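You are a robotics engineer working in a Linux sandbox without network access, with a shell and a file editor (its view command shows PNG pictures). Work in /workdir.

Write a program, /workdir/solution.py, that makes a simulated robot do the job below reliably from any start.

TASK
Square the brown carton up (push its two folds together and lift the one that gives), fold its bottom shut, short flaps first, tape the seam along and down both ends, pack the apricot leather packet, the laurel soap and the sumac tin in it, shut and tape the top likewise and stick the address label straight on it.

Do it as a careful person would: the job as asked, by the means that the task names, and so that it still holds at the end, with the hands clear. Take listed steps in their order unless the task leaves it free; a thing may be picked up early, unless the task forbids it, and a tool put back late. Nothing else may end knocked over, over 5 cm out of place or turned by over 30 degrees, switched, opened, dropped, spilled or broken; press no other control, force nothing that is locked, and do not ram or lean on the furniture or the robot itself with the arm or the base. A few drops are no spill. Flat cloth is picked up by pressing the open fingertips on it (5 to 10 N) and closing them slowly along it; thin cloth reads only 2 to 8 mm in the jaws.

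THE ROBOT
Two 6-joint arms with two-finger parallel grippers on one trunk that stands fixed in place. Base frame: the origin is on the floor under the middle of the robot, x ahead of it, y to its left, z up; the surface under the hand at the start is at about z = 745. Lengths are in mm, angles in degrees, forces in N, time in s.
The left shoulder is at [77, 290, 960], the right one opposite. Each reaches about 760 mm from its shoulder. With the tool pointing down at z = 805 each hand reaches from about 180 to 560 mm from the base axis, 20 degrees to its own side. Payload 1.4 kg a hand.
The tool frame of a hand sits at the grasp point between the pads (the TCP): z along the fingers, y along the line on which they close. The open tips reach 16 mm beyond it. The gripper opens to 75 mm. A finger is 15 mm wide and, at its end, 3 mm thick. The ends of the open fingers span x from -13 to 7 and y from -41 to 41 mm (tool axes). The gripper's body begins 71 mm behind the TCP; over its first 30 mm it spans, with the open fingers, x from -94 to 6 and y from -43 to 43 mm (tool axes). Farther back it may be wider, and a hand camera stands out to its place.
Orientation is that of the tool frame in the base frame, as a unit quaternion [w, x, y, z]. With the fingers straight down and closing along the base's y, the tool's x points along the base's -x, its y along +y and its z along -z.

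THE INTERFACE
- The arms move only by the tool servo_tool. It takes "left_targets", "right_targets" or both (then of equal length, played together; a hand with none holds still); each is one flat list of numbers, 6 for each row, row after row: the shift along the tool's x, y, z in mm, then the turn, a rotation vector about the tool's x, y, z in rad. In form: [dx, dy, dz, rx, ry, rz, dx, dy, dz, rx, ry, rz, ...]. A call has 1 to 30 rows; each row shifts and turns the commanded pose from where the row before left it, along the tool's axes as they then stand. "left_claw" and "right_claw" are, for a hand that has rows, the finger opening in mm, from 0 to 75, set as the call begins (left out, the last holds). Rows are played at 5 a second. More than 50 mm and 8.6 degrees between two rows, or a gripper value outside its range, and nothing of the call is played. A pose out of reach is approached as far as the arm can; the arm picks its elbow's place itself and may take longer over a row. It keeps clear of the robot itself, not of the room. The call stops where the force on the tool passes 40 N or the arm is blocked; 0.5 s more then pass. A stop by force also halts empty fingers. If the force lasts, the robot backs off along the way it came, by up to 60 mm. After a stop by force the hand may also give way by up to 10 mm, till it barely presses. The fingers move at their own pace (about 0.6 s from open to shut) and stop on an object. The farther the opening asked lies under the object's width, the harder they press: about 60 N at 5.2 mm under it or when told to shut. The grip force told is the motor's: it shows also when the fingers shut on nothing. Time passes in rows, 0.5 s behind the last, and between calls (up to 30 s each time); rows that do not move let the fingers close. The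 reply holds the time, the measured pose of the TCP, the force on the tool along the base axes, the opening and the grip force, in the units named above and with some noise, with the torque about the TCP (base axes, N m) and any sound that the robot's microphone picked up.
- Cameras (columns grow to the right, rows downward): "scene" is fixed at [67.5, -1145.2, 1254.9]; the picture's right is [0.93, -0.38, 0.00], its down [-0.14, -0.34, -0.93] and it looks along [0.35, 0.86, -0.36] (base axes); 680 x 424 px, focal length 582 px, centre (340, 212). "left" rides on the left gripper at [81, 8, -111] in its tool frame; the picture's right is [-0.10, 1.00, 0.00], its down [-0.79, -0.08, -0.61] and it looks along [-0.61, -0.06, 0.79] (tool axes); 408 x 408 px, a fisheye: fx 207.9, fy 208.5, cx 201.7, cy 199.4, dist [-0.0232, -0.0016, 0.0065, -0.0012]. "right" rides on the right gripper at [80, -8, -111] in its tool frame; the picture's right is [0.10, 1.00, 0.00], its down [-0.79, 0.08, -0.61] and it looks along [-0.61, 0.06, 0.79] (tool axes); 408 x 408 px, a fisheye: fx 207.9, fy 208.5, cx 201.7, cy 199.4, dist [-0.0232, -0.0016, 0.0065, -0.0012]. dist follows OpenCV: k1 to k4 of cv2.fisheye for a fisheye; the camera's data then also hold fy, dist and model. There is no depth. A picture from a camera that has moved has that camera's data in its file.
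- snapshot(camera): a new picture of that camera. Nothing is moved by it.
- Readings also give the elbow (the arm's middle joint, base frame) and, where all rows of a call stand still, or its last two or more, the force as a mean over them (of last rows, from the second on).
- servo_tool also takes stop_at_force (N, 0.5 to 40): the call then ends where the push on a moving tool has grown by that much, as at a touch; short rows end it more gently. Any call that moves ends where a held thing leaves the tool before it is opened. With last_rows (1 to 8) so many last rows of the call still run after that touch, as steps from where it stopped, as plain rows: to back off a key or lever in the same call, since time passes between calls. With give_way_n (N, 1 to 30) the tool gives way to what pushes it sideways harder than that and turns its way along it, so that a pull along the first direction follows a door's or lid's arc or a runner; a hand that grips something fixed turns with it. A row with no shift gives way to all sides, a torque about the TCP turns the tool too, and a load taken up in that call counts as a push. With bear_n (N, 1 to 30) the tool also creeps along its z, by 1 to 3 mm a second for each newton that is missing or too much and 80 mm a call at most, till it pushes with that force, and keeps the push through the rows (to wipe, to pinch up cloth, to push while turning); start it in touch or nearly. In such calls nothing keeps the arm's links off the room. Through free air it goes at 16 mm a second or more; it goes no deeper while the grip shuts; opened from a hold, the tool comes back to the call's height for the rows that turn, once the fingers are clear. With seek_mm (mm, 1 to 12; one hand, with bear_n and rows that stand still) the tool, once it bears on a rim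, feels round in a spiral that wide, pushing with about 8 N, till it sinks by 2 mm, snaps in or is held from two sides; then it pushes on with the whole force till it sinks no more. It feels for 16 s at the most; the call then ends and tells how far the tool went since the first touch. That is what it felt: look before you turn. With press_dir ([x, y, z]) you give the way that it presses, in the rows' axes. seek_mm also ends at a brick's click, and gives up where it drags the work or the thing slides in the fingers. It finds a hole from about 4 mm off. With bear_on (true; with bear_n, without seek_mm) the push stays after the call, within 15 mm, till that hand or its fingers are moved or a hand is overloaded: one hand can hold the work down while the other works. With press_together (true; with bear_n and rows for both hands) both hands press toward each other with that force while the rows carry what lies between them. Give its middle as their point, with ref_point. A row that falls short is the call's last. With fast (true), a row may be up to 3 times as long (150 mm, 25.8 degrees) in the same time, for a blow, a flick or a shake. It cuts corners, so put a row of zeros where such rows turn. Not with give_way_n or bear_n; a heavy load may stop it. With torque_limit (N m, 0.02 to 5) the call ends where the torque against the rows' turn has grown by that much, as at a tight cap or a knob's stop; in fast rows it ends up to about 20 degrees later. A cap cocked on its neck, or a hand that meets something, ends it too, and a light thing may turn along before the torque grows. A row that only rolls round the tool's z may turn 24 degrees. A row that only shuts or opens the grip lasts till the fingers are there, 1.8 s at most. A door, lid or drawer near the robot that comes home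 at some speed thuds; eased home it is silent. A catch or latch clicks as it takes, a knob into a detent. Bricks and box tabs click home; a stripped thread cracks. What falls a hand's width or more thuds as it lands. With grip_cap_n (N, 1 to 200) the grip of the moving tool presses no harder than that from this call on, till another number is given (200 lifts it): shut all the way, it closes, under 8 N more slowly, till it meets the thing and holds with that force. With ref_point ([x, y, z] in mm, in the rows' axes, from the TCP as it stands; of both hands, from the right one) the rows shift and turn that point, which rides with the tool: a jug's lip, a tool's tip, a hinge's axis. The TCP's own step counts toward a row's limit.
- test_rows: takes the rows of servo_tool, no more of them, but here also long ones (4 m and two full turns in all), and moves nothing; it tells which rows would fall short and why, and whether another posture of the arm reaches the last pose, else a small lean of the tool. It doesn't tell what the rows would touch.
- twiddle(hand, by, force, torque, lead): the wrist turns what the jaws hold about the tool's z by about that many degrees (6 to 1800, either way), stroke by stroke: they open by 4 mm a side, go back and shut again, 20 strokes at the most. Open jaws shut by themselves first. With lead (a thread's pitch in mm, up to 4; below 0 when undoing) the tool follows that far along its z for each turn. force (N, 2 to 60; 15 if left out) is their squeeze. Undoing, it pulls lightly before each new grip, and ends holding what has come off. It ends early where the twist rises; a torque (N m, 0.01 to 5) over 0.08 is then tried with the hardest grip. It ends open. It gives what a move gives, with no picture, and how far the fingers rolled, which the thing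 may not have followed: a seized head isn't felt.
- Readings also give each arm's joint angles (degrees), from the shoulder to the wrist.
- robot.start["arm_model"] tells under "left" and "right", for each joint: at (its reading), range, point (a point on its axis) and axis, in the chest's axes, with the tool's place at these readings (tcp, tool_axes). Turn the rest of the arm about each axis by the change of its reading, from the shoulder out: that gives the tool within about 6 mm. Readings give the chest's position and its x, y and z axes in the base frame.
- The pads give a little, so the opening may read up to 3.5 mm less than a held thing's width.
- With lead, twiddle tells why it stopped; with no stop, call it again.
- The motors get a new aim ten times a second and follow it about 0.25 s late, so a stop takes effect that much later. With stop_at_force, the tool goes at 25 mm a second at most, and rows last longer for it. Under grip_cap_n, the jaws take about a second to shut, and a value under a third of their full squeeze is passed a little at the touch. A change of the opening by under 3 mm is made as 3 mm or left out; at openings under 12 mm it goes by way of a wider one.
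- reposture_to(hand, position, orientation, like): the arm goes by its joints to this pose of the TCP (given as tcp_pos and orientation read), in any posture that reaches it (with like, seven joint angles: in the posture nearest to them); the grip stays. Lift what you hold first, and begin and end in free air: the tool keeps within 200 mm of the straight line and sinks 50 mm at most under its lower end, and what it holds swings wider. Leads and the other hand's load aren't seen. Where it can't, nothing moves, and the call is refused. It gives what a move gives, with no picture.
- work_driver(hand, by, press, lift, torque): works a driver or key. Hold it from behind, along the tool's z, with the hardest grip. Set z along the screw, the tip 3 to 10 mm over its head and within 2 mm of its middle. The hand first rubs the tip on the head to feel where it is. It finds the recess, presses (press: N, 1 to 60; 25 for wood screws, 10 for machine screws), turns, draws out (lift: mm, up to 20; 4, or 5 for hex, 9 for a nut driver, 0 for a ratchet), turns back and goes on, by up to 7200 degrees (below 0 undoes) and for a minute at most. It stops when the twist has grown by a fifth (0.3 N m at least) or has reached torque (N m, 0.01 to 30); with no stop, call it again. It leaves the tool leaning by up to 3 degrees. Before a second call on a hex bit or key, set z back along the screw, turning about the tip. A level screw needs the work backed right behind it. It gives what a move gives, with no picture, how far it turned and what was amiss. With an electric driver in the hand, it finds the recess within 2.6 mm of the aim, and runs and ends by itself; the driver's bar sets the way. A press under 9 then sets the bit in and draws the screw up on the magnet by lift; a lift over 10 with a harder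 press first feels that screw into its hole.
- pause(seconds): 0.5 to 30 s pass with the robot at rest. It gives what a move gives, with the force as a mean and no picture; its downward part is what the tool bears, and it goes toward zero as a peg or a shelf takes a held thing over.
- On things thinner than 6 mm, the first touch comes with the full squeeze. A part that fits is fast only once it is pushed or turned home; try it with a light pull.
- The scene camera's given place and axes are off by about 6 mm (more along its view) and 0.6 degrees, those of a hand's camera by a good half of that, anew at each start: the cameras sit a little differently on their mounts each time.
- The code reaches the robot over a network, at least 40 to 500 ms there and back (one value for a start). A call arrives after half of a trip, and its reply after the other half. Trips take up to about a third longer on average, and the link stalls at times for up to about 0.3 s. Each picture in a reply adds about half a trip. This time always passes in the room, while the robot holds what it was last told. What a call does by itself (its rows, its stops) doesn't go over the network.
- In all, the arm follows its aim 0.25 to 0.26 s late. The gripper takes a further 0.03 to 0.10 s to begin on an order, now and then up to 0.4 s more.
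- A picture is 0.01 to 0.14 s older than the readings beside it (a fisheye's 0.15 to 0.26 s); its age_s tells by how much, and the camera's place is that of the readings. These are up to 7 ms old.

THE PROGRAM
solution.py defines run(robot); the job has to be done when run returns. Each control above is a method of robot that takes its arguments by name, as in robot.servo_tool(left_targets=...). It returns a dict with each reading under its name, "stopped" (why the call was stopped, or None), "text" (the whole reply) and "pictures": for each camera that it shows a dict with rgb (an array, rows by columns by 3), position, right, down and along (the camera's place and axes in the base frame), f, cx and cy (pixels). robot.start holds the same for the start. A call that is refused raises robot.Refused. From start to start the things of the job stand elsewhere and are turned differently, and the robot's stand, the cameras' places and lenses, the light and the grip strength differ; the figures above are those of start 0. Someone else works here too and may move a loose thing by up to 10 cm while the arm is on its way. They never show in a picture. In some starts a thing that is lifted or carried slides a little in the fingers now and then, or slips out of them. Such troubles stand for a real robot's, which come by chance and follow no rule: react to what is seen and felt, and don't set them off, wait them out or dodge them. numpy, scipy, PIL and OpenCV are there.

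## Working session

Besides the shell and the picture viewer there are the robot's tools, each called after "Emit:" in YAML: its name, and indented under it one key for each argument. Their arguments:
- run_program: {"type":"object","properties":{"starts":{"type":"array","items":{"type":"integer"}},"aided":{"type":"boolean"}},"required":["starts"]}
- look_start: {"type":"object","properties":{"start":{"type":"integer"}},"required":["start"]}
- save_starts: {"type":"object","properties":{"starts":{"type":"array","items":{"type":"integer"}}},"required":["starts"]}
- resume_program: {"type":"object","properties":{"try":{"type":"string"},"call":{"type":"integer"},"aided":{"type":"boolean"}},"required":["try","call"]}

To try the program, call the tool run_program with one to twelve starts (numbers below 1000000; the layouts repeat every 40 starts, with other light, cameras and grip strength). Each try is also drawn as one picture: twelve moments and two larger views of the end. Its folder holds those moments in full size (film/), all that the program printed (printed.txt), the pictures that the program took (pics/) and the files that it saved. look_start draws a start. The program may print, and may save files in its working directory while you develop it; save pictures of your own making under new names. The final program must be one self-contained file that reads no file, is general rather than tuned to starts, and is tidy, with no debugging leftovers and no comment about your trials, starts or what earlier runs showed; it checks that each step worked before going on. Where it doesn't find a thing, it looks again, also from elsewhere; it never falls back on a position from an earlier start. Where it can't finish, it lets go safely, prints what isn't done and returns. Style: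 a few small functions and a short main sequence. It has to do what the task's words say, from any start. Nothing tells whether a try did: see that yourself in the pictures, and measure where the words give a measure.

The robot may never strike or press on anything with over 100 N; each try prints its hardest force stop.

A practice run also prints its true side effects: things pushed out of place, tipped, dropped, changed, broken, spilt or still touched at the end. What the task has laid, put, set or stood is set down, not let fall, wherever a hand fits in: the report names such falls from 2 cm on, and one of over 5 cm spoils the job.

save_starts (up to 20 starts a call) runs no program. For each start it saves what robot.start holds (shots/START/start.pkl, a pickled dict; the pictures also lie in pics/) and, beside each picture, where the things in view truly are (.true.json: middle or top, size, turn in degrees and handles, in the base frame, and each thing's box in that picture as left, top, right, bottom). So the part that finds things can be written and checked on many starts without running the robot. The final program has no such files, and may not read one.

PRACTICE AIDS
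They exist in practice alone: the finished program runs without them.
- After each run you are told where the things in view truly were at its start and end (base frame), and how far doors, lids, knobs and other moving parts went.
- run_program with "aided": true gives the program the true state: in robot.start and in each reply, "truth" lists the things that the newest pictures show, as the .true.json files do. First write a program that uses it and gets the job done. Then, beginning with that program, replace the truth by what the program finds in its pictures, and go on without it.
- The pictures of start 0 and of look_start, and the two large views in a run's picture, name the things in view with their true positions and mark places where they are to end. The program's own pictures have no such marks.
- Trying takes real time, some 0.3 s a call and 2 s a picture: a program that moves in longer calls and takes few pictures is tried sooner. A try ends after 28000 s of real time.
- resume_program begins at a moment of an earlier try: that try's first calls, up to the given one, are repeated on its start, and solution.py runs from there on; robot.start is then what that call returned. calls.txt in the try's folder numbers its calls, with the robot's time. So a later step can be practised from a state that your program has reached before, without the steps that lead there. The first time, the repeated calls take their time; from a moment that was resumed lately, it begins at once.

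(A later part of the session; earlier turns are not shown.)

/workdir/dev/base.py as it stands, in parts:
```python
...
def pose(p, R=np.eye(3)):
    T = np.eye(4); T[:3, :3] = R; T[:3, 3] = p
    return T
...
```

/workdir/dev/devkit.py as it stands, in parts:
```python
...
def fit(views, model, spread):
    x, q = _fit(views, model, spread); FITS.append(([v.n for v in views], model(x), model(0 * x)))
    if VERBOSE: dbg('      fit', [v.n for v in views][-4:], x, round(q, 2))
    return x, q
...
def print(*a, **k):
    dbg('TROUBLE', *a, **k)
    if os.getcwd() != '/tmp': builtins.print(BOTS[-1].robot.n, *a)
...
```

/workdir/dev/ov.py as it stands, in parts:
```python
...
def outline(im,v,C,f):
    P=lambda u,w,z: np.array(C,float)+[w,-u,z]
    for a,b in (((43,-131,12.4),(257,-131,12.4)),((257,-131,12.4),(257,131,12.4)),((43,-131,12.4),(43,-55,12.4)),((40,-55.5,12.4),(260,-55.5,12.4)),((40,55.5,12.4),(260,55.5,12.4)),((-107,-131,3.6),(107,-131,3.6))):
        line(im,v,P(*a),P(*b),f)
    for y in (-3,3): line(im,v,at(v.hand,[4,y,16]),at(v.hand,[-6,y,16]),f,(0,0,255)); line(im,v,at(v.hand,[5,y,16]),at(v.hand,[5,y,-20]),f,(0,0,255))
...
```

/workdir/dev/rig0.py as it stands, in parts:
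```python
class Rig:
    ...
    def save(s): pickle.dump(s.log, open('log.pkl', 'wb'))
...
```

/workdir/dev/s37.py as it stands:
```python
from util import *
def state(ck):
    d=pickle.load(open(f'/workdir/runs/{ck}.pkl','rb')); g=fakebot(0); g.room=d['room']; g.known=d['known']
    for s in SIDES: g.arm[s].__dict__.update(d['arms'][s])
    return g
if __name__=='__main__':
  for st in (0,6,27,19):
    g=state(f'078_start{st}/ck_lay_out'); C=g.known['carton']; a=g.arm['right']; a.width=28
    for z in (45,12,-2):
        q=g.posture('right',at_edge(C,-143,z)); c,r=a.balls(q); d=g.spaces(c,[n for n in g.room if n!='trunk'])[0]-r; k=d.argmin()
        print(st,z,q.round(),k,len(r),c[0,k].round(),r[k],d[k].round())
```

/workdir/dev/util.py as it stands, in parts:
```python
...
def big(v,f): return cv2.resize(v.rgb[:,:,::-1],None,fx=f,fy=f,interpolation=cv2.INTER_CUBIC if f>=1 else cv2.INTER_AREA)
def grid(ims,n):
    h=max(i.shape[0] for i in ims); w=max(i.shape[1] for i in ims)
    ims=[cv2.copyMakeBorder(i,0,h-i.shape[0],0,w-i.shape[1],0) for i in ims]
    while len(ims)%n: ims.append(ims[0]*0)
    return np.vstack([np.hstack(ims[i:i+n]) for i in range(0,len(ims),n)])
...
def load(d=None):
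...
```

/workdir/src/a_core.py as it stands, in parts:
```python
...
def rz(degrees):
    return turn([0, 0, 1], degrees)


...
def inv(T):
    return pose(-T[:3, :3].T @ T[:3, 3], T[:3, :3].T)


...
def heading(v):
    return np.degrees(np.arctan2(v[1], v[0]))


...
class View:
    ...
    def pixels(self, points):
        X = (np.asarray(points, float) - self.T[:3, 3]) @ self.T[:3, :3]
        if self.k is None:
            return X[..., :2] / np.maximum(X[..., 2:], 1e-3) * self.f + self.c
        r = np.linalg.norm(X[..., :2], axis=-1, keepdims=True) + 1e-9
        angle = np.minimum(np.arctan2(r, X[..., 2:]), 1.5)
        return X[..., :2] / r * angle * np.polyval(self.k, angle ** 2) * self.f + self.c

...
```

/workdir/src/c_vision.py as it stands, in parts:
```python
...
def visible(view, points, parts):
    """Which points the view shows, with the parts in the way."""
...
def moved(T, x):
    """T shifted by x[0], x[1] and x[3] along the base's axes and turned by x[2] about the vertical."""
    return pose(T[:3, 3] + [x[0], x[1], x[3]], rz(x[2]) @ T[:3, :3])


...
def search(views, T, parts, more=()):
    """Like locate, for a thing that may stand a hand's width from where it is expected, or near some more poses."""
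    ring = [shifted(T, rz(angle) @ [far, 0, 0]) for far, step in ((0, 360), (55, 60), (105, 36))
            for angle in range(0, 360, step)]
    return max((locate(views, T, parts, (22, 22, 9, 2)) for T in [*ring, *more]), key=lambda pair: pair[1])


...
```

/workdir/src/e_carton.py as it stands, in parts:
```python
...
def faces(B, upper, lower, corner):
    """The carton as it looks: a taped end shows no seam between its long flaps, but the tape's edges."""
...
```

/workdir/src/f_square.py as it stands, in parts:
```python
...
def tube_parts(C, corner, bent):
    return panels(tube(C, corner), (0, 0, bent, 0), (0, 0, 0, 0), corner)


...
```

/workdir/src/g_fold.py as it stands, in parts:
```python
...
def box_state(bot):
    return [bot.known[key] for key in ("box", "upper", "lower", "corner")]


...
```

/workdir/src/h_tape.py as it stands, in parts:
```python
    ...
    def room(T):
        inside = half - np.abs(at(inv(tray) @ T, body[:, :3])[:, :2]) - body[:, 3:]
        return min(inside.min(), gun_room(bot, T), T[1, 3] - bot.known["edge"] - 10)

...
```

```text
truly, parts that move: brown carton back bottom flap turns from 90 (shut) to 0 (open) degrees: 0 at the start, -59.1 to 90.5 on the way, 90 at the end; brown carton right bottom flap turns from 90 (shut) to 0 (open) degrees: -0 at the start, -0.1 to 161.5 on the way, 90 at the end; brown carton back wall turns from 90 (shut) to 0 (open) degrees: 178 at the start, 45 to 178 on the way, 92.5 at the end; brown carton right wall turns from 90 (shut) to 0 (open) degrees: 2 at the start, 2 to 135 on the way, 87.5 at the end; brown carton left bottom flap turns from 90 (shut) to 0 (open) degrees: 0 at the start, 0 to 154.2 on the way, 89.7 at the end; brown carton front bottom flap turns from 90 (shut) to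 0 (open) degrees: 0 at the start, 0 to 90.4 on the way, 90 at the end; brown carton back top flap turns from 90 (shut) to 0 (open) degrees: 0 at the start, -8.1 to 90.4 on the way, 90.4 at the end; brown carton right top flap turns from 90 (shut) to 0 (open) degrees: -0 at the start, -0 to 154.6 on the way, 93.9 at the end
853 Done.

start 1024: the program ran to its end; ended at 1716 s after 775 calls; force stops 0; side effects: none; picture: runs/093_start1024/film.png
truly, at the start (base frame, mm): brown carton middle [505.0, -19.0, 747.0], turned -70.0 degrees; apricot leather packet middle [415.0, 207.0, 760.0], turned -15.0 degrees; brown carton inside top [458.0, -36.0, 823.0], turned -70.0 degrees; laurel soap middle [344.0, -358.0, 766.0], turned -87.0 degrees; sumac tin middle [444.0, -357.0, 763.0], turned -91.0 degrees; address label middle [452.0, 340.0, 825.0], turned -15.0 degrees; label feeder middle [460.0, 371.0, 787.0], turned -15.0 degrees; brown carton front bottom flap middle [417.0, -51.0, 747.0], turned to 0.0 degrees (shut 90.0, open 0.0); brown carton back bottom flap middle [468.0, -192.0, 756.0], turned to 0.0 degrees (shut 90.0, open 0.0); brown carton left bottom flap middle [408.0, -17.0, 753.0], turned to 0.0 degrees (shut 90.0, open 0.0); brown carton right bottom flap middle [483.0, -224.0, 749.0], turned to -0.0 degrees (shut 90.0, open 0.0); label tray middle [440.0, 298.0, 751.0], turned -15.0 degrees; balcony door left sash middle [589.0, 541.0, 1107.0], slid to 0.0 (shut 0.0, open 600.0); brown carton back wall middle [556.0, -160.0, 756.0], turned to 178.0 degrees (shut 90.0, open 0.0); brown carton left wall middle [493.0, 14.0, 753.0], turned to 2.0 degrees (shut 90.0, open 0.0); brown carton right wall middle [568.0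, -194.0, 749.0], turned to 2.0 degrees (shut 90.0, open 0.0)
truly, at the end (base frame, mm): brown carton middle [495.0, -120.0, 802.0], turned -165.0 degrees; address label middle [461.0, -10.0, 860.0], turned -76.0 degrees; label feeder middle [460.0, 371.0, 787.0], turned -15.0 degrees; red tape gun middle [409.0, -486.0, 779.0], turned -1.0 degrees; tape gun tray middle [409.0, -442.0, 751.0], turned -91.0 degrees; label tray middle [440.0, 298.0, 751.0], turned -15.0 degrees; balcony door left sash middle [589.0, 541.0, 1107.0], slid to 0.0 (shut 0.0, open 600.0); brown carton front top flap middle [485.0, -83.0, 858.0], turned to 90.4 degrees (shut 90.0, open 0.0); brown carton right top flap middle [400.0, -65.0, 850.0], turned to 96.5 degrees (shut 90.0, open 0.0); brown carton right wall middle [363.0, -76.0, 802.0], turned to 87.5 degrees (shut 90.0, open 0.0); brown carton back top flap middle [458.0, -11.0, 858.0], turned to 90.5 degrees (shut 90.0, open 0.0); brown carton back wall middle [448.0, 26.0, 802.0], turned to 92.5 degrees (shut 90.0, open 0.0); brown carton left top flap middle [543.0, -29.0, 850.0], turned to 96.5 degrees (shut 90.0, open 0.0)
truly, parts that move: brown carton front bottom flap turns from 90 (shut) to 0 (open) degrees: 0 at the start, 0 to 90.4 on the way, 90 at the end; brown carton back bottom flap turns from 90 (shut) to 0 (open) degrees: 0 at the start, -58.2 to 90.5 on the way, 90 at the end; brown carton left bottom flap turns from 90 (shut) to 0 (open) degrees: 0 at the start, 0 to 155.1 on the way, 89.7 at the end; brown carton right bottom flap turns from 90 (shut) to 0 (open) degrees: -0 at the start, -0.1 to 159.4 on the way, 90 at the end; balcony door left sash slides from 0 (shut) to 600 (open) mm: 0 at the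 start, 0 to 0 on the way, 0 at the end; brown carton back wall turns from 90 (shut) to 0 (open) degrees: 178 at the start, 45 to 178 on the way, 92.5 at the end; brown carton left wall turns from 90 (shut) to 0 (open) degrees: 2 at the start, 2 to 135 on the way, 87.5 at the end; brown carton right wall turns from 90 (shut) to 0 (open) degrees: 2 at the start, 2 to 135 on the way, 87.5 at the end
775 Done.

start 1035: the program ran to its end; ended at 2131 s after 949 calls; force stops 0; side effects: none; picture: runs/093_start1035/film.png
truly, at the start (base frame, mm): apricot leather packet middle [439.0, 438.0, 760.0], turned -50.0 degrees; brown carton inside top [528.0, 191.0, 823.0], turned -116.0 degrees; laurel soap middle [579.0, -356.0, 766.0], turned 93.0 degrees; sumac tin middle [479.0, -356.0, 763.0], turned 89.0 degrees; address label middle [545.0, 527.0, 825.0], turned -50.0 degrees; brown carton front bottom flap middle [488.0, 211.0, 747.0], turned to 0.0 degrees (shut 90.0, open 0.0); brown carton back bottom flap middle [422.0, 76.0, 756.0], turned to 0.0 degrees (shut 90.0, open 0.0); brown carton left bottom flap middle [507.0, 241.0, 753.0], turned to 0.0 degrees (shut 90.0, open 0.0); brown carton right bottom flap middle [410.0, 43.0, 749.0], turned to -0.0 degrees (shut 90.0, open 0.0); red tape gun middle [518.0, -227.0, 779.0], turned 179.0 degrees; tape gun tray middle [516.0, -272.0, 751.0], turned 89.0 degrees; brown carton left wall middle [588.0, 201.0, 753.0], turned to 2.0 degrees (shut 90.0, open 0.0); brown carton back wall middle [506.0, 35.0, 756.0], turned to 178.0 degrees (shut 90.0, open 0.0); brown carton right wall middle [491.0, 3.0, 749.0], turned to 2.0 degrees (shut 90.0, open 0.0); label tray middle [512.0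, 499.0, 751.0], turned -50.0 degrees; brown carton left top flap middle [669.0, 161.0, 753.0], turned to 0.0 degrees (shut 90.0, open 0.0)
truly, at the end (base frame, mm): brown carton middle [427.0, -29.0, 802.0], turned -162.0 degrees; address label middle [383.0, 81.0, 860.0], turned -70.0 degrees; red tape gun middle [516.0, -225.0, 779.0], turned 180.0 degrees; tape gun tray middle [523.0, -270.0, 751.0], turned 89.0 degrees; label tray middle [513.0, 499.0, 751.0], turned -50.0 degrees; brown carton back wall middle [375.0, 116.0, 802.0], turned to 92.5 degrees (shut 90.0, open 0.0); brown carton back top flap middle [386.0, 79.0, 858.0], turned to 90.5 degrees (shut 90.0, open 0.0); label feeder middle [571.0, 548.0, 787.0], turned -50.0 degrees; brown carton left top flap middle [472.0, 64.0, 848.0], turned to 98.8 degrees (shut 90.0, open 0.0); brown carton left wall middle [508.0, 77.0, 802.0], turned to 87.5 degrees (shut 90.0, open 0.0); brown carton right top flap middle [330.0, 22.0, 850.0], turned to 96.9 degrees (shut 90.0, open 0.0); brown carton front top flap middle [416.0, 8.0, 858.0], turned to 90.5 degrees (shut 90.0, open 0.0); brown carton right wall middle [294.0, 9.0, 802.0], turned to 87.5 degrees (shut 90.0, open 0.0)
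truly, parts that move: brown carton front bottom flap turns from 90 (shut) to 0 (open) degrees: 0 at the start, 0 to 90.4 on the way, 90 at the end; brown carton back bottom flap turns from 90 (shut) to 0 (open) degrees: 0 at the start, -58.7 to 90.7 on the way, 90 at the end; brown carton left bottom flap turns from 90 (shut) to 0 (open) degrees: 0 at the start, 0 to 154.7 on the way, 89.7 at the end; brown carton right bottom flap turns from 90 (shut) to 0 (open) degrees: -0 at the start, -0.1 to 167.6 on the way, 89.7 at the end; brown carton left wall turns from 90 (shut) to 0 (open) degrees: 2 at the start, 2 to 135 on the way, 87.5 at the end; brown carton back wall turns from 90 (shut) to 0 (open) degrees: 178 at the start, 45 to 178 on the way, 92.5 at the end; brown carton right wall turns from 90 (shut) to 0 (open) degrees: 2 at the start, 2 to 135 on the way, 87.5 at the end; brown carton left top flap turns from 90 (shut) to 0 (open) degrees: 0 at the start, -2.8 to 162.3 on the way, 98.8 at the end
421 lay_on_end: the left hand was stopped on its way
550 what the right hand held has slipped out
949 Done.

start 1039: the program ran to its end; ended at 2046 s after 907 calls; force stops 0; side effects: none; picture: runs/093_start1039/film.png
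truly, at the start (base frame, mm): brown carton middle [448.0, -39.0, 747.0], turned -96.0 degrees; apricot leather packet middle [642.0, 292.0, 760.0], turned 90.0 degrees; brown carton inside top [399.0, -34.0, 823.0], turned -96.0 degrees; laurel soap middle [355.0, -367.0, 766.0], turned -85.0 degrees; sumac tin middle [455.0, -362.0, 763.0], turned -89.0 degrees; address label middle [504.0, 292.0, 825.0], turned 90.0 degrees; brown carton back bottom flap middle [339.0, -178.0, 756.0], turned to 0.0 degrees (shut 90.0, open 0.0); brown carton back wall middle [433.0, -188.0, 756.0], turned to 178.0 degrees (shut 90.0, open 0.0); brown carton front bottom flap middle [355.0, -29.0, 747.0], turned to 0.0 degrees (shut 90.0, open 0.0); brown carton left bottom flap middle [362.0, 5.0, 753.0], turned to 0.0 degrees (shut 90.0, open 0.0); brown carton left wall middle [452.0, -4.0, 753.0], turned to 2.0 degrees (shut 90.0, open 0.0); label feeder middle [471.0, 292.0, 787.0], turned 90.0 degrees; brown carton back top flap middle [526.0, -197.0, 756.0], turned to 0.0 degrees (shut 90.0, open 0.0); balcony door left sash middle [589.0, 541.0, 1107.0], slid to 0.0 (shut 0.0, open 600.0); brown carton front top flap middle [541.0, -48.0, 747.0], turned to 0.0 degrees (shut 90.0, open 0.0); brown carton left top flap middle [541.0, -13.0, 753.0], turned to 0.0 degrees (shut 90.0, open 0.0)
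truly, at the end (base frame, mm): brown carton middle [471.0, -107.0, 802.0], turned -167.0 degrees; address label middle [437.0, 4.0, 860.0], turned 105.0 degrees; label feeder middle [467.0, 297.0, 787.0], turned 87.0 degrees; red tape gun middle [419.0, -491.0, 779.0], turned 1.0 degrees; tape gun tray middle [423.0, -448.0, 751.0], turned -89.0 degrees; balcony door left sash middle [589.0, 541.0, 1107.0], slid to 0.0 (shut 0.0, open 600.0); label tray middle [543.0, 293.0, 751.0], turned 87.0 degrees; brown carton front top flap middle [462.0, -70.0, 858.0], turned to 90.5 degrees (shut 90.0, open 0.0); brown carton right top flap middle [378.0, -48.0, 850.0], turned to 96.6 degrees (shut 90.0, open 0.0); brown carton right wall middle [341.0, -58.0, 802.0], turned to 87.4 degrees (shut 90.0, open 0.0); brown carton back top flap middle [438.0, 4.0, 858.0], turned to 90.5 degrees (shut 90.0, open 0.0); brown carton left top flap middle [523.0, -18.0, 848.0], turned to 99.0 degrees (shut 90.0, open 0.0); brown carton back wall middle [430.0, 41.0, 802.0], turned to 92.6 degrees (shut 90.0, open 0.0); brown carton left wall middle [559.0, -8.0, 802.0], turned to 87.4 degrees (shut 90.0, open 0.0); carton leaflet middle [758.0, -171.0, 878.0], turned -85.0 degrees
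truly, parts that move: brown carton back bottom flap turns from 90 (shut) to 0 (open) degrees: 0 at the start, -59.4 to 90.5 on the way, 90 at the end; brown carton back wall turns from 90 (shut) to 0 (open) degrees: 178 at the start, 45 to 178 on the way, 92.6 at the end; brown carton front bottom flap turns from 90 (shut) to 0 (open) degrees: 0 at the start, 0 to 90.4 on the way, 90 at the end; brown carton left bottom flap turns from 90 (shut) to 0 (open) degrees: 0 at the start, 0 to 153.5 on the way, 89.7 at the end; brown carton left wall turns from 90 (shut) to 0 (open) degrees: 2 at the start, 2 to 135 on the way, 87.4 at the end; brown carton back top flap turns from 90 (shut) to 0 (open) degrees: 0 at the start, -8 to 90.5 on the way, 90.5 at the end; balcony door left sash slides from 0 (shut) to 600 (open) mm: 0 at the start, 0 to 0 on the way, 0 at the end; brown carton front top flap turns from 90 (shut) to 0 (open) degrees: 0 at the start, -0.7 to 90.6 on the way, 90.5 at the end
110 hook_flap: the fingers do not get under the flap
450 lay_on_end: the left hand was stopped on its way
907 Done.
```

```bash
cd /workdir; grep -n "" runs/093_start1017/dev.txt | sed -n '/stand_up/,$p' | cut -c1-200 | head -50
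```

```text
34:checkpoint 6_stand_up at call 152
35:152  l [ 327.   13. 1100.] e[ 1.  0. -4.] a1 P[-0.3  0.   0.9] w40 r [ 304. -124. 1102.] e[ 0.  1. -3.] a0 P[-0.5 -0.9  1.4] w0
36:     B91 Bb-28 Bt-1 C[ 415 -151  876]y11t90 L89 R89
37:centre [349.9  75.4 875. ] 12.804668673687404 [20, -61, 20, 20, -63]
38:TROUBLE fold_short: the left flap is not between the fingers
39:['fold_short', 'centre_box', 'hold_flap']
40:159 trouble l [296. 162. 976.] e[ 0.  1. -2.] a1 P[-0.2  0.   0.3] w0 r [ 380. -367.  999.] e[-0.  1. -3.] a0 P[-0.3 -0.1  1.6] w0
41:box [0.358, 0.404]
42:centre [438.6 -50.1 876.5] 12.278669414179136 [20, -94, 20, 20, -102]
43:box [0.339, 0.379]
44:TROUBLE fold_short: the near flap is not between the fingers
45:['fold_short', 'hold_flap']
46:199 trouble l [166.  37. 978.] e[ 1. -1. -3.] a0 P[-0.6  0.7  0.8] w0 r [ 380. -367.  999.] e[-0.  2. -2.] a0 P[-0.5 -0.2  1.8] w0
47:     Bb-24 Bt-0 C[ 369 -167  876]y11t90
48:box [0.357, 0.424]
49:TROUBLE fold_short: the near flap is not between the fingers
50:['fold_short', 'hold_flap']
51:224 trouble l [274. -78. 990.] e[ 5. -6.  9.] a3 P[-1.   1.3 -0.1] w0 r [ 380. -368. 1000.] e[-0.  1. -2.] a0 P[-0.3 -0.   1.1] w0
52:     C[ 362 -168  876]y11t90 Lb-1
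53:box [0.361, 0.401]
54:centre [277.2  42.3 880.2] 12.881106053506457 [20, -57, 20, 20, -52]
55:TROUBLE fold_short: the left flap is not between the fingers
56:['fold_short', 'centre_box', 'hold_flap']
57:247 trouble l [208. 114. 982.] e[-0.  0. -3.] a0 P[-0.7  0.6  1.3] w0 r [ 379. -367.  998.] e[-1.  1. -4.] a0 P[-0.5 -0.   2.3] w0
58:TROUBLE GAVE UP fold_short
59:checkpoint 8_put_gun at call 255
60:255  l [ 380.  369. 1001.] e[ 0.  1. -1.] a0 P[-0.1 -0.2  0.6] w0 r [ 379. -368.  999.] e[-1.  1. -3.] a0 P[-0.6  0.2  2.2] w0
61:checkpoint 9_push_carton_aside at call 255
62:255  l [ 380.  369. 1001.] e[ 0.  1. -1.] a0 P[-0.1 -0.2  0.6] w0 r [ 379. -368.  999.] e[-1.  1. -3.] a0 P[-0.6  0.2  2.2] w0
63:checkpoint 10_return_gun at call 255
64:255  l [ 380.  369. 1001.] e[ 0.  1. -1.] a0 P[-0.1 -0.2  0.6] w0 r [ 379. -368.  999.] e[-1.  1. -3.] a0 P[-0.6  0.2  2.2] w0
65:checkpoint 11_return_trays at call 255
66:255  l [ 380.  369. 1001.] e[ 0.  1. -1.] a0 P[-0.1 -0.2  0.6] w0 r [ 379. -368.  999.] e[-1.  1. -3.] a0 P[-0.6  0.2  2.2] w0
67:TROUBLE Not done: folding its bottom shut; taping its bottom; turning it over; packing it; folding its top shut; taping its top; sticking the label on
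```

```bash
cd /workdir; grep -h -B4 "stopped on its way" runs/093_start1014/dev.txt runs/093_start1039/dev.txt | cut -c1-330; for r in runs/093_*; do grep -h "^end" $r/dev.txt | python3 -c "
import sys,re,numpy as np
o=[]
for l in sys.stdin:
    v=np.array(eval(l[l.index('['):])); o.append('%2d/%2d'%(2*(v>12).sum(),np.median(v)))
print('$r'[-4:],*o)"; done
```

```text
     Bb90 Bt0 C[ 402 -138  876]y13t90 Ft2 e gun[ 410 -492  779]y-4t0
  call 353 STOP ["left hand out of reach, approached as far as the arm can: row 13 (row 13: the arm would meet the robot's body; short by 20.0 mm and 4.0 degrees)"]
  call 354 STOP ["left hand out of reach, approached as far as the arm can: row 2 (row 2: the arm would meet the robot's body; short by 16.0 mm and 3.0 degrees)"]
  call 355 STOP ["left hand out of reach, approached as far as the arm can: row 1 (row 1: the arm would meet the robot's body; short by 12.0 mm and 2.0 degrees)"]
TROUBLE lay_on_end: the left hand was stopped on its way
--
     e gun[ 419 -490  779]y1t0
  call 448 STOP ["left hand out of reach, approached as far as the arm can: row 14 (row 14: the arm would meet the robot's body; short by 8.0 mm and 2.0 degrees)"]
  call 449 STOP ["left hand out of reach, approached as far as the arm can: row 2 (row 2: the arm would meet the robot's body; short by 9.0 mm and 2.0 degrees)"]
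  call 450 STOP ["left hand out of reach, approached as far as the arm can: row 1 (row 1: the arm would meet the robot's body; short by 12.0 mm and 2.0 degrees)"]
TROUBLE lay_on_end: the left hand was stopped on its way
1012 46/54 56/65 54/53 56/57
1013 54/39 56/66 52/41 56/54
1014 50/50 56/61 54/51 56/56
1015 52/38 56/60 54/55 56/54
1016 50/44 56/62 54/57 56/55
1017
1020 52/58 56/63 52/56 56/54
1022 54/50 56/61
1023 30/13 56/63 50/18 56/54
1024 54/47 56/58 54/48 56/53
1035 52/55 56/64 54/58 56/60
1039 50/33 56/58 52/37 56/53
```

```bash
cd /workdir/dev; sed -n 28,34p ../runs/093_start1017/dev.txt | cut -c1-160; grep -h "^box" ../runs/09[013]_*/dev.txt | python3 -c "
import sys,numpy as np
q=[eval(l[4:]) for l in sys.stdin]; m=np.array([max(x) for x in q]); print(len(m),np.percentile(m,[0,1,2,5,10,25,50,90]).round(3))"; grep -n "fits" devkit.py | cut -c1-220; cat > s42.py <<'P'
from s37 import *
V,arms,_=load('093_start1017'); g=state('093_start1017/ck_6_stand_up')
print([(getattr(v,'n',None),v.arm.side[0]) for v in V[24:]])
vs=[v for v in V if v.n<=152][-4:]
Bf,*shape=box_state(g); print(Bf[:3,3],shape)
Bt=pose([400.7,-77,875.5],rz(11)); ims=[]
for B,col in ((Bt,(0,255,0)),(Bf,(0,0,255))):
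  for v in vs:
    im=big(v,1); P=faces(B,*shape); pts=outline(P)[0]
    for uv in v.pixels(pts[visible(v,pts,P)]): cv2.circle(im,uv.round().astype(int).tolist(),1,col,-1)
    ims.append(im)
save(grid(ims,4))
P
python3 s42.py
```

```text
125 over l [409. 138. 949.] e[ 1. -1. -0.] a0 P[-0.  -0.1 -0.4] w0 r [ 481. -136.  850.] e[ -1. -18.  19.] a5 P[ 1.8  2.7 -9.8] w0
     B45 C[ 475 -109  747]y-76t0 L135 R135
checkpoint 5_push_folds at call 131
131  l [348. -27. 996.] e[ 1.  0. -1.] a0 P[-0.1 -0.1 -0.3] w0 r [ 363. -192.  996.] e[-1.  1. -0.] a0 P[-0.1 -0.1  0.7] w0
     B88 L92 Lt-0 R92
box [0.356, 0.302, 0.359, 0.3]
checkpoint 6_stand_up at call 152
408 [0.333 0.363 0.379 0.398 0.415 0.434 0.461 0.511]
112:    _dump(g); pickle.dump(FITS, open('fits.pkl', 'wb'))Traceback (most recent call last):
  File "/workdir/dev/s42.py", line 3, in <module>
    print([(getattr(v,'n',None),v.arm.side[0]) for v in V[24:]])
                                ^^^^^^^^^^
AttributeError: 'NoneType' object has no attribute 'side'
```

View /workdir/v/a.png

```text
The path /workdir/v/a.png does not exist. Please provide a valid path.
```

```bash
cd /workdir/dev; sed -n 100,120p devkit.py | cut -c1-260; grep -n -A8 "^def dump\|^def _look\|^def look" devkit.py | cut -c1-240 | head -30
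```

```text
        else: continue
        if seen.get(k) != s.replace('-0', '0'): out.append(k + s)
        seen[k] = s.replace('-0', '0')
    if out: dbg('   ', tag, *sorted(out))
_fit = fit
def fit(views, model, spread):
    x, q = _fit(views, model, spread); FITS.append(([v.n for v in views], model(x), model(0 * x)))
    if VERBOSE: dbg('      fit', [v.n for v in views][-4:], x, round(q, 2))
    return x, q
FITS = []; VERBOSE = True
_dump = dump
def dump(g):
    _dump(g); pickle.dump(FITS, open('fits.pkl', 'wb'))
def stages(robot, *steps, ck=None, first=0):
    global VERBOSE
    g = restore(robot, f'/workdir/runs/{ck}.pkl')[0] if ck else Robot(Spy(robot)); BOTS.append(g)
    try:
        for k, step in enumerate(steps, first):
            VERBOSE = step is not survey
            if not persist(g, step): print('GAVE UP', step.__name__); break
            checkpoint(g, f'{k}_{step.__name__}'); tell(g); carton_truth(g)
45:def dump(g):
46-    pickle.dump(dict(views=[view_dict(v) for v in VIEWS], log=g.robot.log, arms={s: a.__dict__ for s, a in g.arm.items()}), open('log.pkl', 'wb'))
47-def checkpoint(g, name, **state):
48-    pickle.dump(dict(n=g.robot.n, arms={s: dict(a.__dict__) for s, a in g.arm.items()}, state=state, room=g.room, known=g.known), open(f'ck_{name}.pkl', 'wb'))
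49-    dbg('checkpoint', name, 'at call', g.robot.n)
50-def fix_arm(a):
51-    a.twist = np.zeros((6, 4, 4)); a.twist[:, :3, :3] = np.cross(np.eye(3), a.axis[:, None]); a.twist[:, :3, 3] = np.cross(a.point, a.axis)
52-    a.unsure = getattr(a, 'unsure', False); a.thing = getattr(a, 'thing', None); a.load = getattr(a, 'load', []); a.rise = getattr(a, 'rise', 0.); a.tint = getattr(a, 'tint', np.array([.24, .36, 4.58]))
53-def restore(robot, path):
--
111:def dump(g):
112-    _dump(g); pickle.dump(FITS, open('fits.pkl', 'wb'))
113-def stages(robot, *steps, ck=None, first=0):
114-    global VERBOSE
115-    g = restore(robot, f'/workdir/runs/{ck}.pkl')[0] if ck else Robot(Spy(robot)); BOTS.append(g)
116-    try:
117-        for k, step in enumerate(steps, first):
118-            VERBOSE = step is not survey
119-            if not persist(g, step): print('GAVE UP', step.__name__); break
```

```bash
cd /workdir/dev; cat > s42.py <<'P'
from s37 import *
V,arms,_=load('093_start1017'); g=state('093_start1017/ck_6_stand_up')
vs=[v for v in V if v.arm and v.n<=152][-4:]
Bf,*shape=box_state(g); print(Bf[:3,3],shape,[v.n for v in vs], state('093_start1017/ck_5_push_folds').known['corner'], state('093_start1017/ck_5_push_folds').known['bent'])
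print({s:(a.offset,a.mount,a.rise) for s,a in arms.items()})
Bt=pose([400.7,-77,875.5],rz(11)); ims=[]
for B,col,sh in ((Bt,(0,255,0),([0,0,-28,0],[0]*4,89)),(Bf,(0,0,255),shape)):
  for v in vs:
    im=big(v,1); P=faces(B,*sh); pts=outline(P)[0]
    for uv in v.pixels(pts[visible(v,pts,P)]): cv2.circle(im,uv.round().astype(int).tolist(),1,col,-1)
    ims.append(im)
save(grid(ims,4))
P
python3 s42.py
```

```text
[349.9  75.4 875. ] [array([ -0.9,  -1.3, -26.2,  10.5]), (0, 0, 0, 0), np.float64(108.59055587642135)] [146, 148, 150, 152] 105.15092426919618 -29.017108948955805
{'left': (array([-1.3,  0.3, -0.1,  0.4, -0. ,  0.3]), array([ 0. , -0.1, -0.1,  3.1,  1.6, -1.8]), np.float64(4.055086422208092)), 'right': (array([ 1.5, -0. , -0.2, -2.6,  0.3,  1. ]), array([-0.1, -0.1, -0.2,  3.7, -0.1,  1.9]), np.float64(4.055086422208092))}
```

View /workdir/v/a.png

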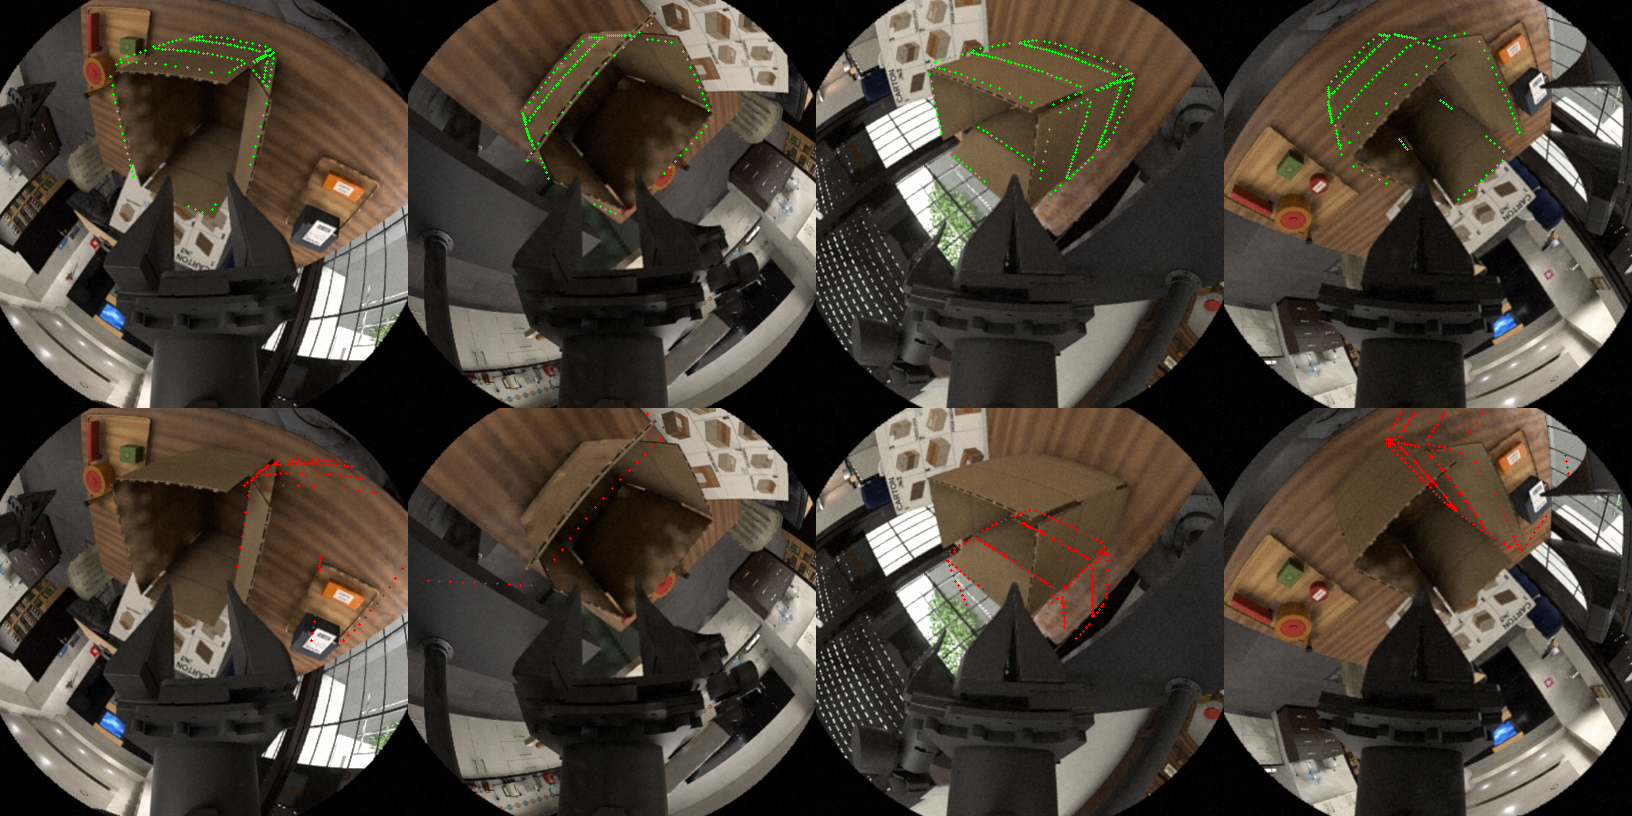

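```bash
cd /workdir/dev; cat > s42.py <<'P'
from s37 import *
import time
for r in sorted(glob.glob('/workdir/runs/093_*')):
    r=r.split('/')[-1]; V,arms,_=load(r); g=state(r+'/ck_5_push_folds'); n=pickle.load(open(f'/workdir/runs/{r}/ck_5_push_folds.pkl','rb'))['n']
    views=[v for v in V if v.arm and v.n<=n][-2:]; g0=state(r+'/ck_4_lift_wall'); C=g0.known['carton']@pose([105,7,0]); bent=g0.known['bent']; spread=12
    def measure(C, corner, spread=12):
        x, quality = fit(views, lambda x: tube_parts(moved(C, x), corner + x[4], bent + x[5]), (spread, spread, spread / 2, 2, spread / 2, 8))
        return quality, moved(C, x * [1, 1, 1, 0, 0, 0]), corner + x[4], bent + x[5]
    f=lambda m:'%.2f %s %3.0f c%3.0f|'%(m[0],(inv(C)@m[1])[:2,3].round().astype(int),heading((inv(C)@m[1])[:3,0]),m[2])
    a=measure(C,92); b=measure(search(views,C,tube_parts(np.eye(4),92,bent))[0],92); c=measure(*a[1:3],6)
    d=max((measure(moved(C,[x,y,t,0]),92,8) for x,y,t in ((0,0,0),(0,20,0),(0,-20,0),(0,0,8),(0,0,-8))),key=lambda m:m[0])
    print(r[-4:],f(a),f(b),f(c),f(d),'was',round(g.known['corner']))
P
python3 s42.py; for r in ../runs/09[013]_*; do grep -A2 "checkpoint 5_push" $r/dev.txt | tail -1 | grep -o " L[0-9]\+" ; done | tr '\n' ' '; python3 - <<'P'
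import pickle,glob
print([round(pickle.load(open(f,'rb'))['known']['corner']) for f in sorted(glob.glob('/workdir/runs/0[89]*/ck_5_push_folds.pkl'))])
P
```

```text
1012 0.46 [-1 -4]   2 c 92| 0.46 [-1 -4]   2 c 92| 0.46 [-1 -4]   2 c 92| 0.46 [-1 -4]   2 c 92| was 92
1013 0.47 [ 1 -1]   2 c 92| 0.47 [ 1 -1]   2 c 92| 0.47 [ 2 -1]   2 c 92| 0.47 [ 2 -1]   2 c 92| was 92
1014 0.45 [ 7 -1]   2 c 91| 0.46 [ 8 -1]   2 c 92| 0.45 [ 7 -2]   3 c 91| 0.46 [ 7 -1]   2 c 91| was 91
1015 0.52 [-2  3]   3 c 92| 0.52 [-2  3]   3 c 92| 0.52 [-2  3]   3 c 92| 0.52 [-2  3]   3 c 92| was 92
1016 0.46 [-5  0]   2 c 90| 0.48 [-5  0]   2 c 90| 0.46 [-5  0]   2 c 90| 0.49 [-5  0]   2 c 90| was 90
1017 0.48 [ 1 -2]   1 c105| 0.46 [ 2 -1]   1 c 92| 0.48 [ 1 -1]   1 c105| 0.46 [ 2 -1]   1 c 92| was 105
1020 0.48 [ 1 -2]   3 c 92| 0.47 [ 1 -2]   3 c 92| 0.48 [ 1 -2]   3 c 92| 0.48 [ 1 -2]   3 c 92| was 92
1022 0.46 [-1  1]   2 c 92| 0.46 [-2  2]   2 c 91| 0.46 [-2  2]   2 c 91| 0.46 [-1  1]   2 c 92| was 92
1023 0.48 [7 0]   1 c 92| 0.48 [7 0]   1 c 91| 0.48 [7 0]   1 c 91| 0.48 [7 0]   1 c 91| was 92
1024 0.49 [-6  2]  -0 c 92| 0.48 [-6  2]  -0 c 92| 0.49 [-6  2]  -0 c 92| 0.49 [-6  2]  -0 c 92| was 92
1035 0.46 [-6  3]   1 c 92| 0.46 [-6  3]   1 c 92| 0.46 [-6  3]   1 c 92| 0.46 [-6  3]   2 c 91| was 92
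1039 0.54 [2 2]   2 c 92| 0.54 [2 2]   2 c 92| 0.54 [2 2]   2 c 92| 0.55 [2 2]   2 c 92| was 92
 L92  L92  L92  L92  L92  L92  L92  L92  L92  L92  L92  L92  L92  L92  L92  L92  L92  L92  L92  L92  L92  L92  L92  L92  L92  L92  L92  L92  L92  L92  L92  L92  L92  L92  L92  L92 [91, 91, 92, 92, 92, 92, 96, 94, 92, 91, 92, 92, 93, 93, 91, 93, 91, 92, 92, 91, 92, 92, 92, 91, 92, 90, 91, 92, 93, 91, 91, 92, 91, 91, 92, 92, 92, 91, 92, 92, 91, 91, 92, 92, 91, 92, 91, 91, 92, 92, 91, 92, 91, 91, 90, 91, 92, 92, 92, 91, 92, 100, 92, 92, 92, 92, 91, 92, 91, 92, 91, 91, 91, 92, 92, 91, 92, 92, 91, 92, 92, 91, 92, 90, 105, 92, 92, 92, 92, 92, 92]
```

```bash
cd /workdir; sed -n '/checkpoint 12_pack/,/fold_short: the far/p' runs/093_start1022/dev.txt | cut -c1-150 | head -36; echo; sed -n '/checkpoint 12_pack/,$p' runs/093_start1020/dev.txt | cut -c1-150 | sed -n 3,16p; grep -n "dbg\|snap" src/g_fold.py | cut -c1-200
```

```text
checkpoint 12_pack at call 496
496  l [ 379.  368. 1000.] e[-1. -0. -2.] a0 P[-0.4 -0.   1.4] w61 r [ 340. -120. 1028.] e[-1. -1. -2.] a0 P[0.1 0.1 0.1] w60
      soap[428 -36 767]y-165t4 C[ 453 -144  802]y-166t90 acket[ 445 -105  762]y-166t0 c tin[485 -22 765]y-59t0
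10:8/1 20:21/-5 20:20/-4 20:20/-5 20:18/-2 20:20/-1 20:18/-1 20:20/-1 20:19/-1 20:19/-0 20:18/-0 20:19/0 20:18/1 20:20/1 20:18/1 21:19/1 21:18/1 21:21

      soap[437 -29 765]y-169t0 c tin[495 -20 765]y-50t0
9:-4/-6 24:-16/-12 39:-3/-6 54:-8/3 69:-11/4 84:-9/2 99:-7/0 114:-4/1 129:-2/1 144:1/2 159:3/1 166:2/1 166:1/-0 516 free l [520. -55. 802.] e[-2. -1. 
      soap[435 -31 765]y-169t0 C[ 464 -140  802]y-166t90 Ft0 Lt95 Rt3 acket[ 450 -101  762]y-166t0 c tin[493 -21 765]y-50t0
13:4/-8 27:-2/-4 42:2/-6 57:-2/-7 72:-3/-7 87:-3/-6 102:7/-5 112:-6/-2 127:-6/-1 142:-3/5 157:-2/5 158:-4/5 158:-4/5 545 free l [357. -76. 809.] e[ 0.
      soap[435 -29 764]y-169t0 Bt-8 C[ 464 -139  802]y-166t90 Rt97 acket[ 450 -100  762]y-166t0 c tin[493 -20 765]y-50t0
box [0.492, 0.437, 0.458]
checkpoint 13_fold_short at call 557
557  l [ 366.   13. 1034.] e[-1. -1.  1.] a0 P[ 0.4 -0.1 -0.7] w34 r [ 347. -113. 1033.] e[0. 1. 0.] a0 P[-0.2 -0.4  0.3] w0
      soap[435 -29 765]y-169t0 Bt-1
13:1/-6 28:5/-6 41:3/-5 55:-2/-5 70:-3/-5 85:-4/-6 90:-2/-6 90:-2/-6 577 free l [444. -81. 866.] e[-0.  1. -1.] a1 P[ 0.3 -0.7 -0.8] w2 r [437. -94. 9
      soap[436 -25 764]y-170t0 Bt1 C[ 464 -135  802]y-167t90 Ft53 acket[450 -96 762]y-167t0 c tin[494 -17 765]y-51t0
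10:0/-6 25:2/-7 40:2/-7 55:-2/-6 70:-3/-7 85:-6/-7 90:-3/-8 90:-3/-8 598 free l [416. -35. 953.] e[ 0. -0.  0.] a0 P[ 0.6 -0.7 -0.7] w50 r [ 458. -141
      soap[436 -27 764]y-169t0 Bt53 C[ 465 -137  802]y-166t90 Ft50 acket[451 -98 762]y-166t0 c tin[494 -18 765]y-50t0
box [0.507, 0.363, 0.412]
53:    dbg("box", np.round(qualities, 3).tolist())
136:        dbg("centre", B[:3, 3], heading(B[:3, 0]), [round(ease(hold)) for hold in FLAP_HOLDS])
175:        dbg(f"{angle:.0f}:{behind:.0f}/{beyond:.0f}", end=" ")
209:    snap(bot, "free")
```

```bash
cd /workdir; sed -n '/checkpoint 12_pack/,$p' runs/093_start1022/dev.txt | sed -E 's/^(([^ ]+ ){5}).*(( [^ ]+:[^ ]+){3})/\1...\3/' | cut -c1-190 | sed -n 4,28p; cd dev; cat > s42.py <<'P'
from s37 import *
V,arms,_=load('093_start1022'); g=state('093_start1022/ck_12_pack'); B,*sh=box_state(g); print(B[:3,3],heading(B[:3,0]),sh,{s:(a.offset,a.mount) for s,a in arms.items()})
print([(v.n,getattr(v,'tag','')) for v in V if 490<v.n<660 and getattr(v,'tag','')])
S=g.room['stand'][0][0]@pose([-80,0,-150]); print(S[:3,3],heading(S[:3,0]))
P
python3 s42.py; grep -n -A7 "^def snap" devkit.py | cut -c1-250; grep -n -B2 -A6 "trouble" devkit.py | cut -c1-200 | head -20; ls ../runs/093_start1022/film
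```

```text
10:8/1 20:21/-5 20:20/-4 20:20/-5 20:18/-2 ... 21:19/2 21:18/3 21:20/2 TROUBLE fold_short: the far flap does not fold
['fold_short', 'bend']
531 trouble l [512. -73. 905.] e[-14. -15.  -8.] a3 P[11.  -1.4 -2. ] w3 r [539. -58. 921.] e[13.  0.  9.] a3 P[-11.3   1.1  -1.7] w0
      soap[411 -50 766]y-167t4 B92 C[ 432 -160  802]y-169t90 Lt2 Rt3 acket[ 426 -120  762]y-169t0 aflet[798 -47 878]y-98t0 c tin[470 -39 765]y-62t0
box [0.48, 0.47]
11:11/2 18:19/-2 18:17/-2 19:19/-4 19:17/-3 ... 21:19/2 21:18/2 21:20/2 TROUBLE fold_short: the far flap does not fold
['fold_short', 'bend']
582 trouble l [530. -64. 904.] e[-15. -14.  -8.] a3 P[10.9 -1.3 -1.9] w3 r [557. -49. 920.] e[12.  1.  8.] a3 P[-10.5   1.1  -2. ] w0
      soap[430 -47 766]y-166t4 C[ 452 -156  802]y-167t90 L88 R88 Rt2 acket[ 446 -117  762]y-168t0 c tin[489 -35 765]y-61t0
box [0.492, 0.482]
centre [466.7 -56.6 799.5] 17.279298907376162 [20, -81, 20, 20, -77]
box [0.481]
10:10/2 18:20/-1 18:19/-1 18:19/-2 18:18/-1 ... 20:20/1 20:19/2 20:20/2 TROUBLE fold_short: the far flap does not fold
['fold_short', 'bend']
652 trouble l [524. -75. 904.] e[-15. -16.  -6.] a3 P[12.  -2.  -2.7] w3 r [552. -59. 920.] e[13.  0.  9.] a3 P[-9.9  1.7 -2.6] w0
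      soap[422 -53 766]y-167t4 Bt1 C[ 442 -162  803]y-168t90 acket[ 438 -123  762]y-169t0 c tin[482 -42 765]y-62t0
box [0.474, 0.464, 0.474, 0.464]
centre [461.4 -62.9 799.6] 15.137286529711128 [20, -82, 20, 20, -81]
box [0.475, 0.472]
10:8/4 20:22/-4 20:20/-2 20:21/-3 20:20/-1 ... 21:20/4 21:19/4 21:20/4 TROUBLE fold_short: the far flap does not fold
['fold_short', 'bend']
722 trouble l [522. -74. 908.] e[-13. -16.  -3.] a3 P[13.8 -2.8 -4. ] w3 r [548. -58. 922.] e[13. -1. 11.] a3 P[-11.3   1.2  -1.7] w0
      soap[423 -55 766]y-166t4 C[ 443 -165  803]y-168t90 acket[ 440 -125  763]y-168t0 c tin[485 -44 765]y-62t0
TROUBLE GAVE UP fold_short
checkpoint 14_put_gun at call 731
[433.2 -65.9 800.7] 14.49618659444383 [array([0. , 2.9, 2. , 8. ]), [90, 90, 90, 90], np.float64(92.84020925066176)] {'left': (array([-0.5,  0.2, -0. , -0.1,  0.4, -0.3]), array([ 0.2, -0.2, -0.2,  1.8,  3. , -5.5])), 'right': (array([ 0.6, -0. , -0. , -1.2,  0.3, -1.3]), array([-0.2,  0.1,  0.1, -2.9, -1. ,  2.2]))}
[(531, 'trouble'), (582, 'trouble'), (652, 'trouble')]
[682.3  19.  747.1] -6.000000000000001
77:def snap(g, tag='', cams=('scene',)):
78-    for c in cams: v = g.look(c); v.tag = tag
79-    tell(g, tag); carton_truth(g)
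80-def tip_at(g, s, x=-1.0, y=0.0): return at(g.arm[s].true(), [x, y, 16])
81-
82-def aim(g, side, eye, target, up=(1, 0, 0), off=22):
83-    """tool pose whose camera is at eye and has the target 'off' degrees above the picture's centre"""
84-    z = unit(np.subtract(target, eye)); R = axes(z, -np.asarray(up, float)) @ ry(37.6 - off)
00_0s.png
01_82s.png
02_166s.png
03_246s.png
04_373s.png
05_580s.png
06_785s.png
07_945s.png
08_1054s.png
09_1170s.png
10_1412s.png
11_1637s.png
```

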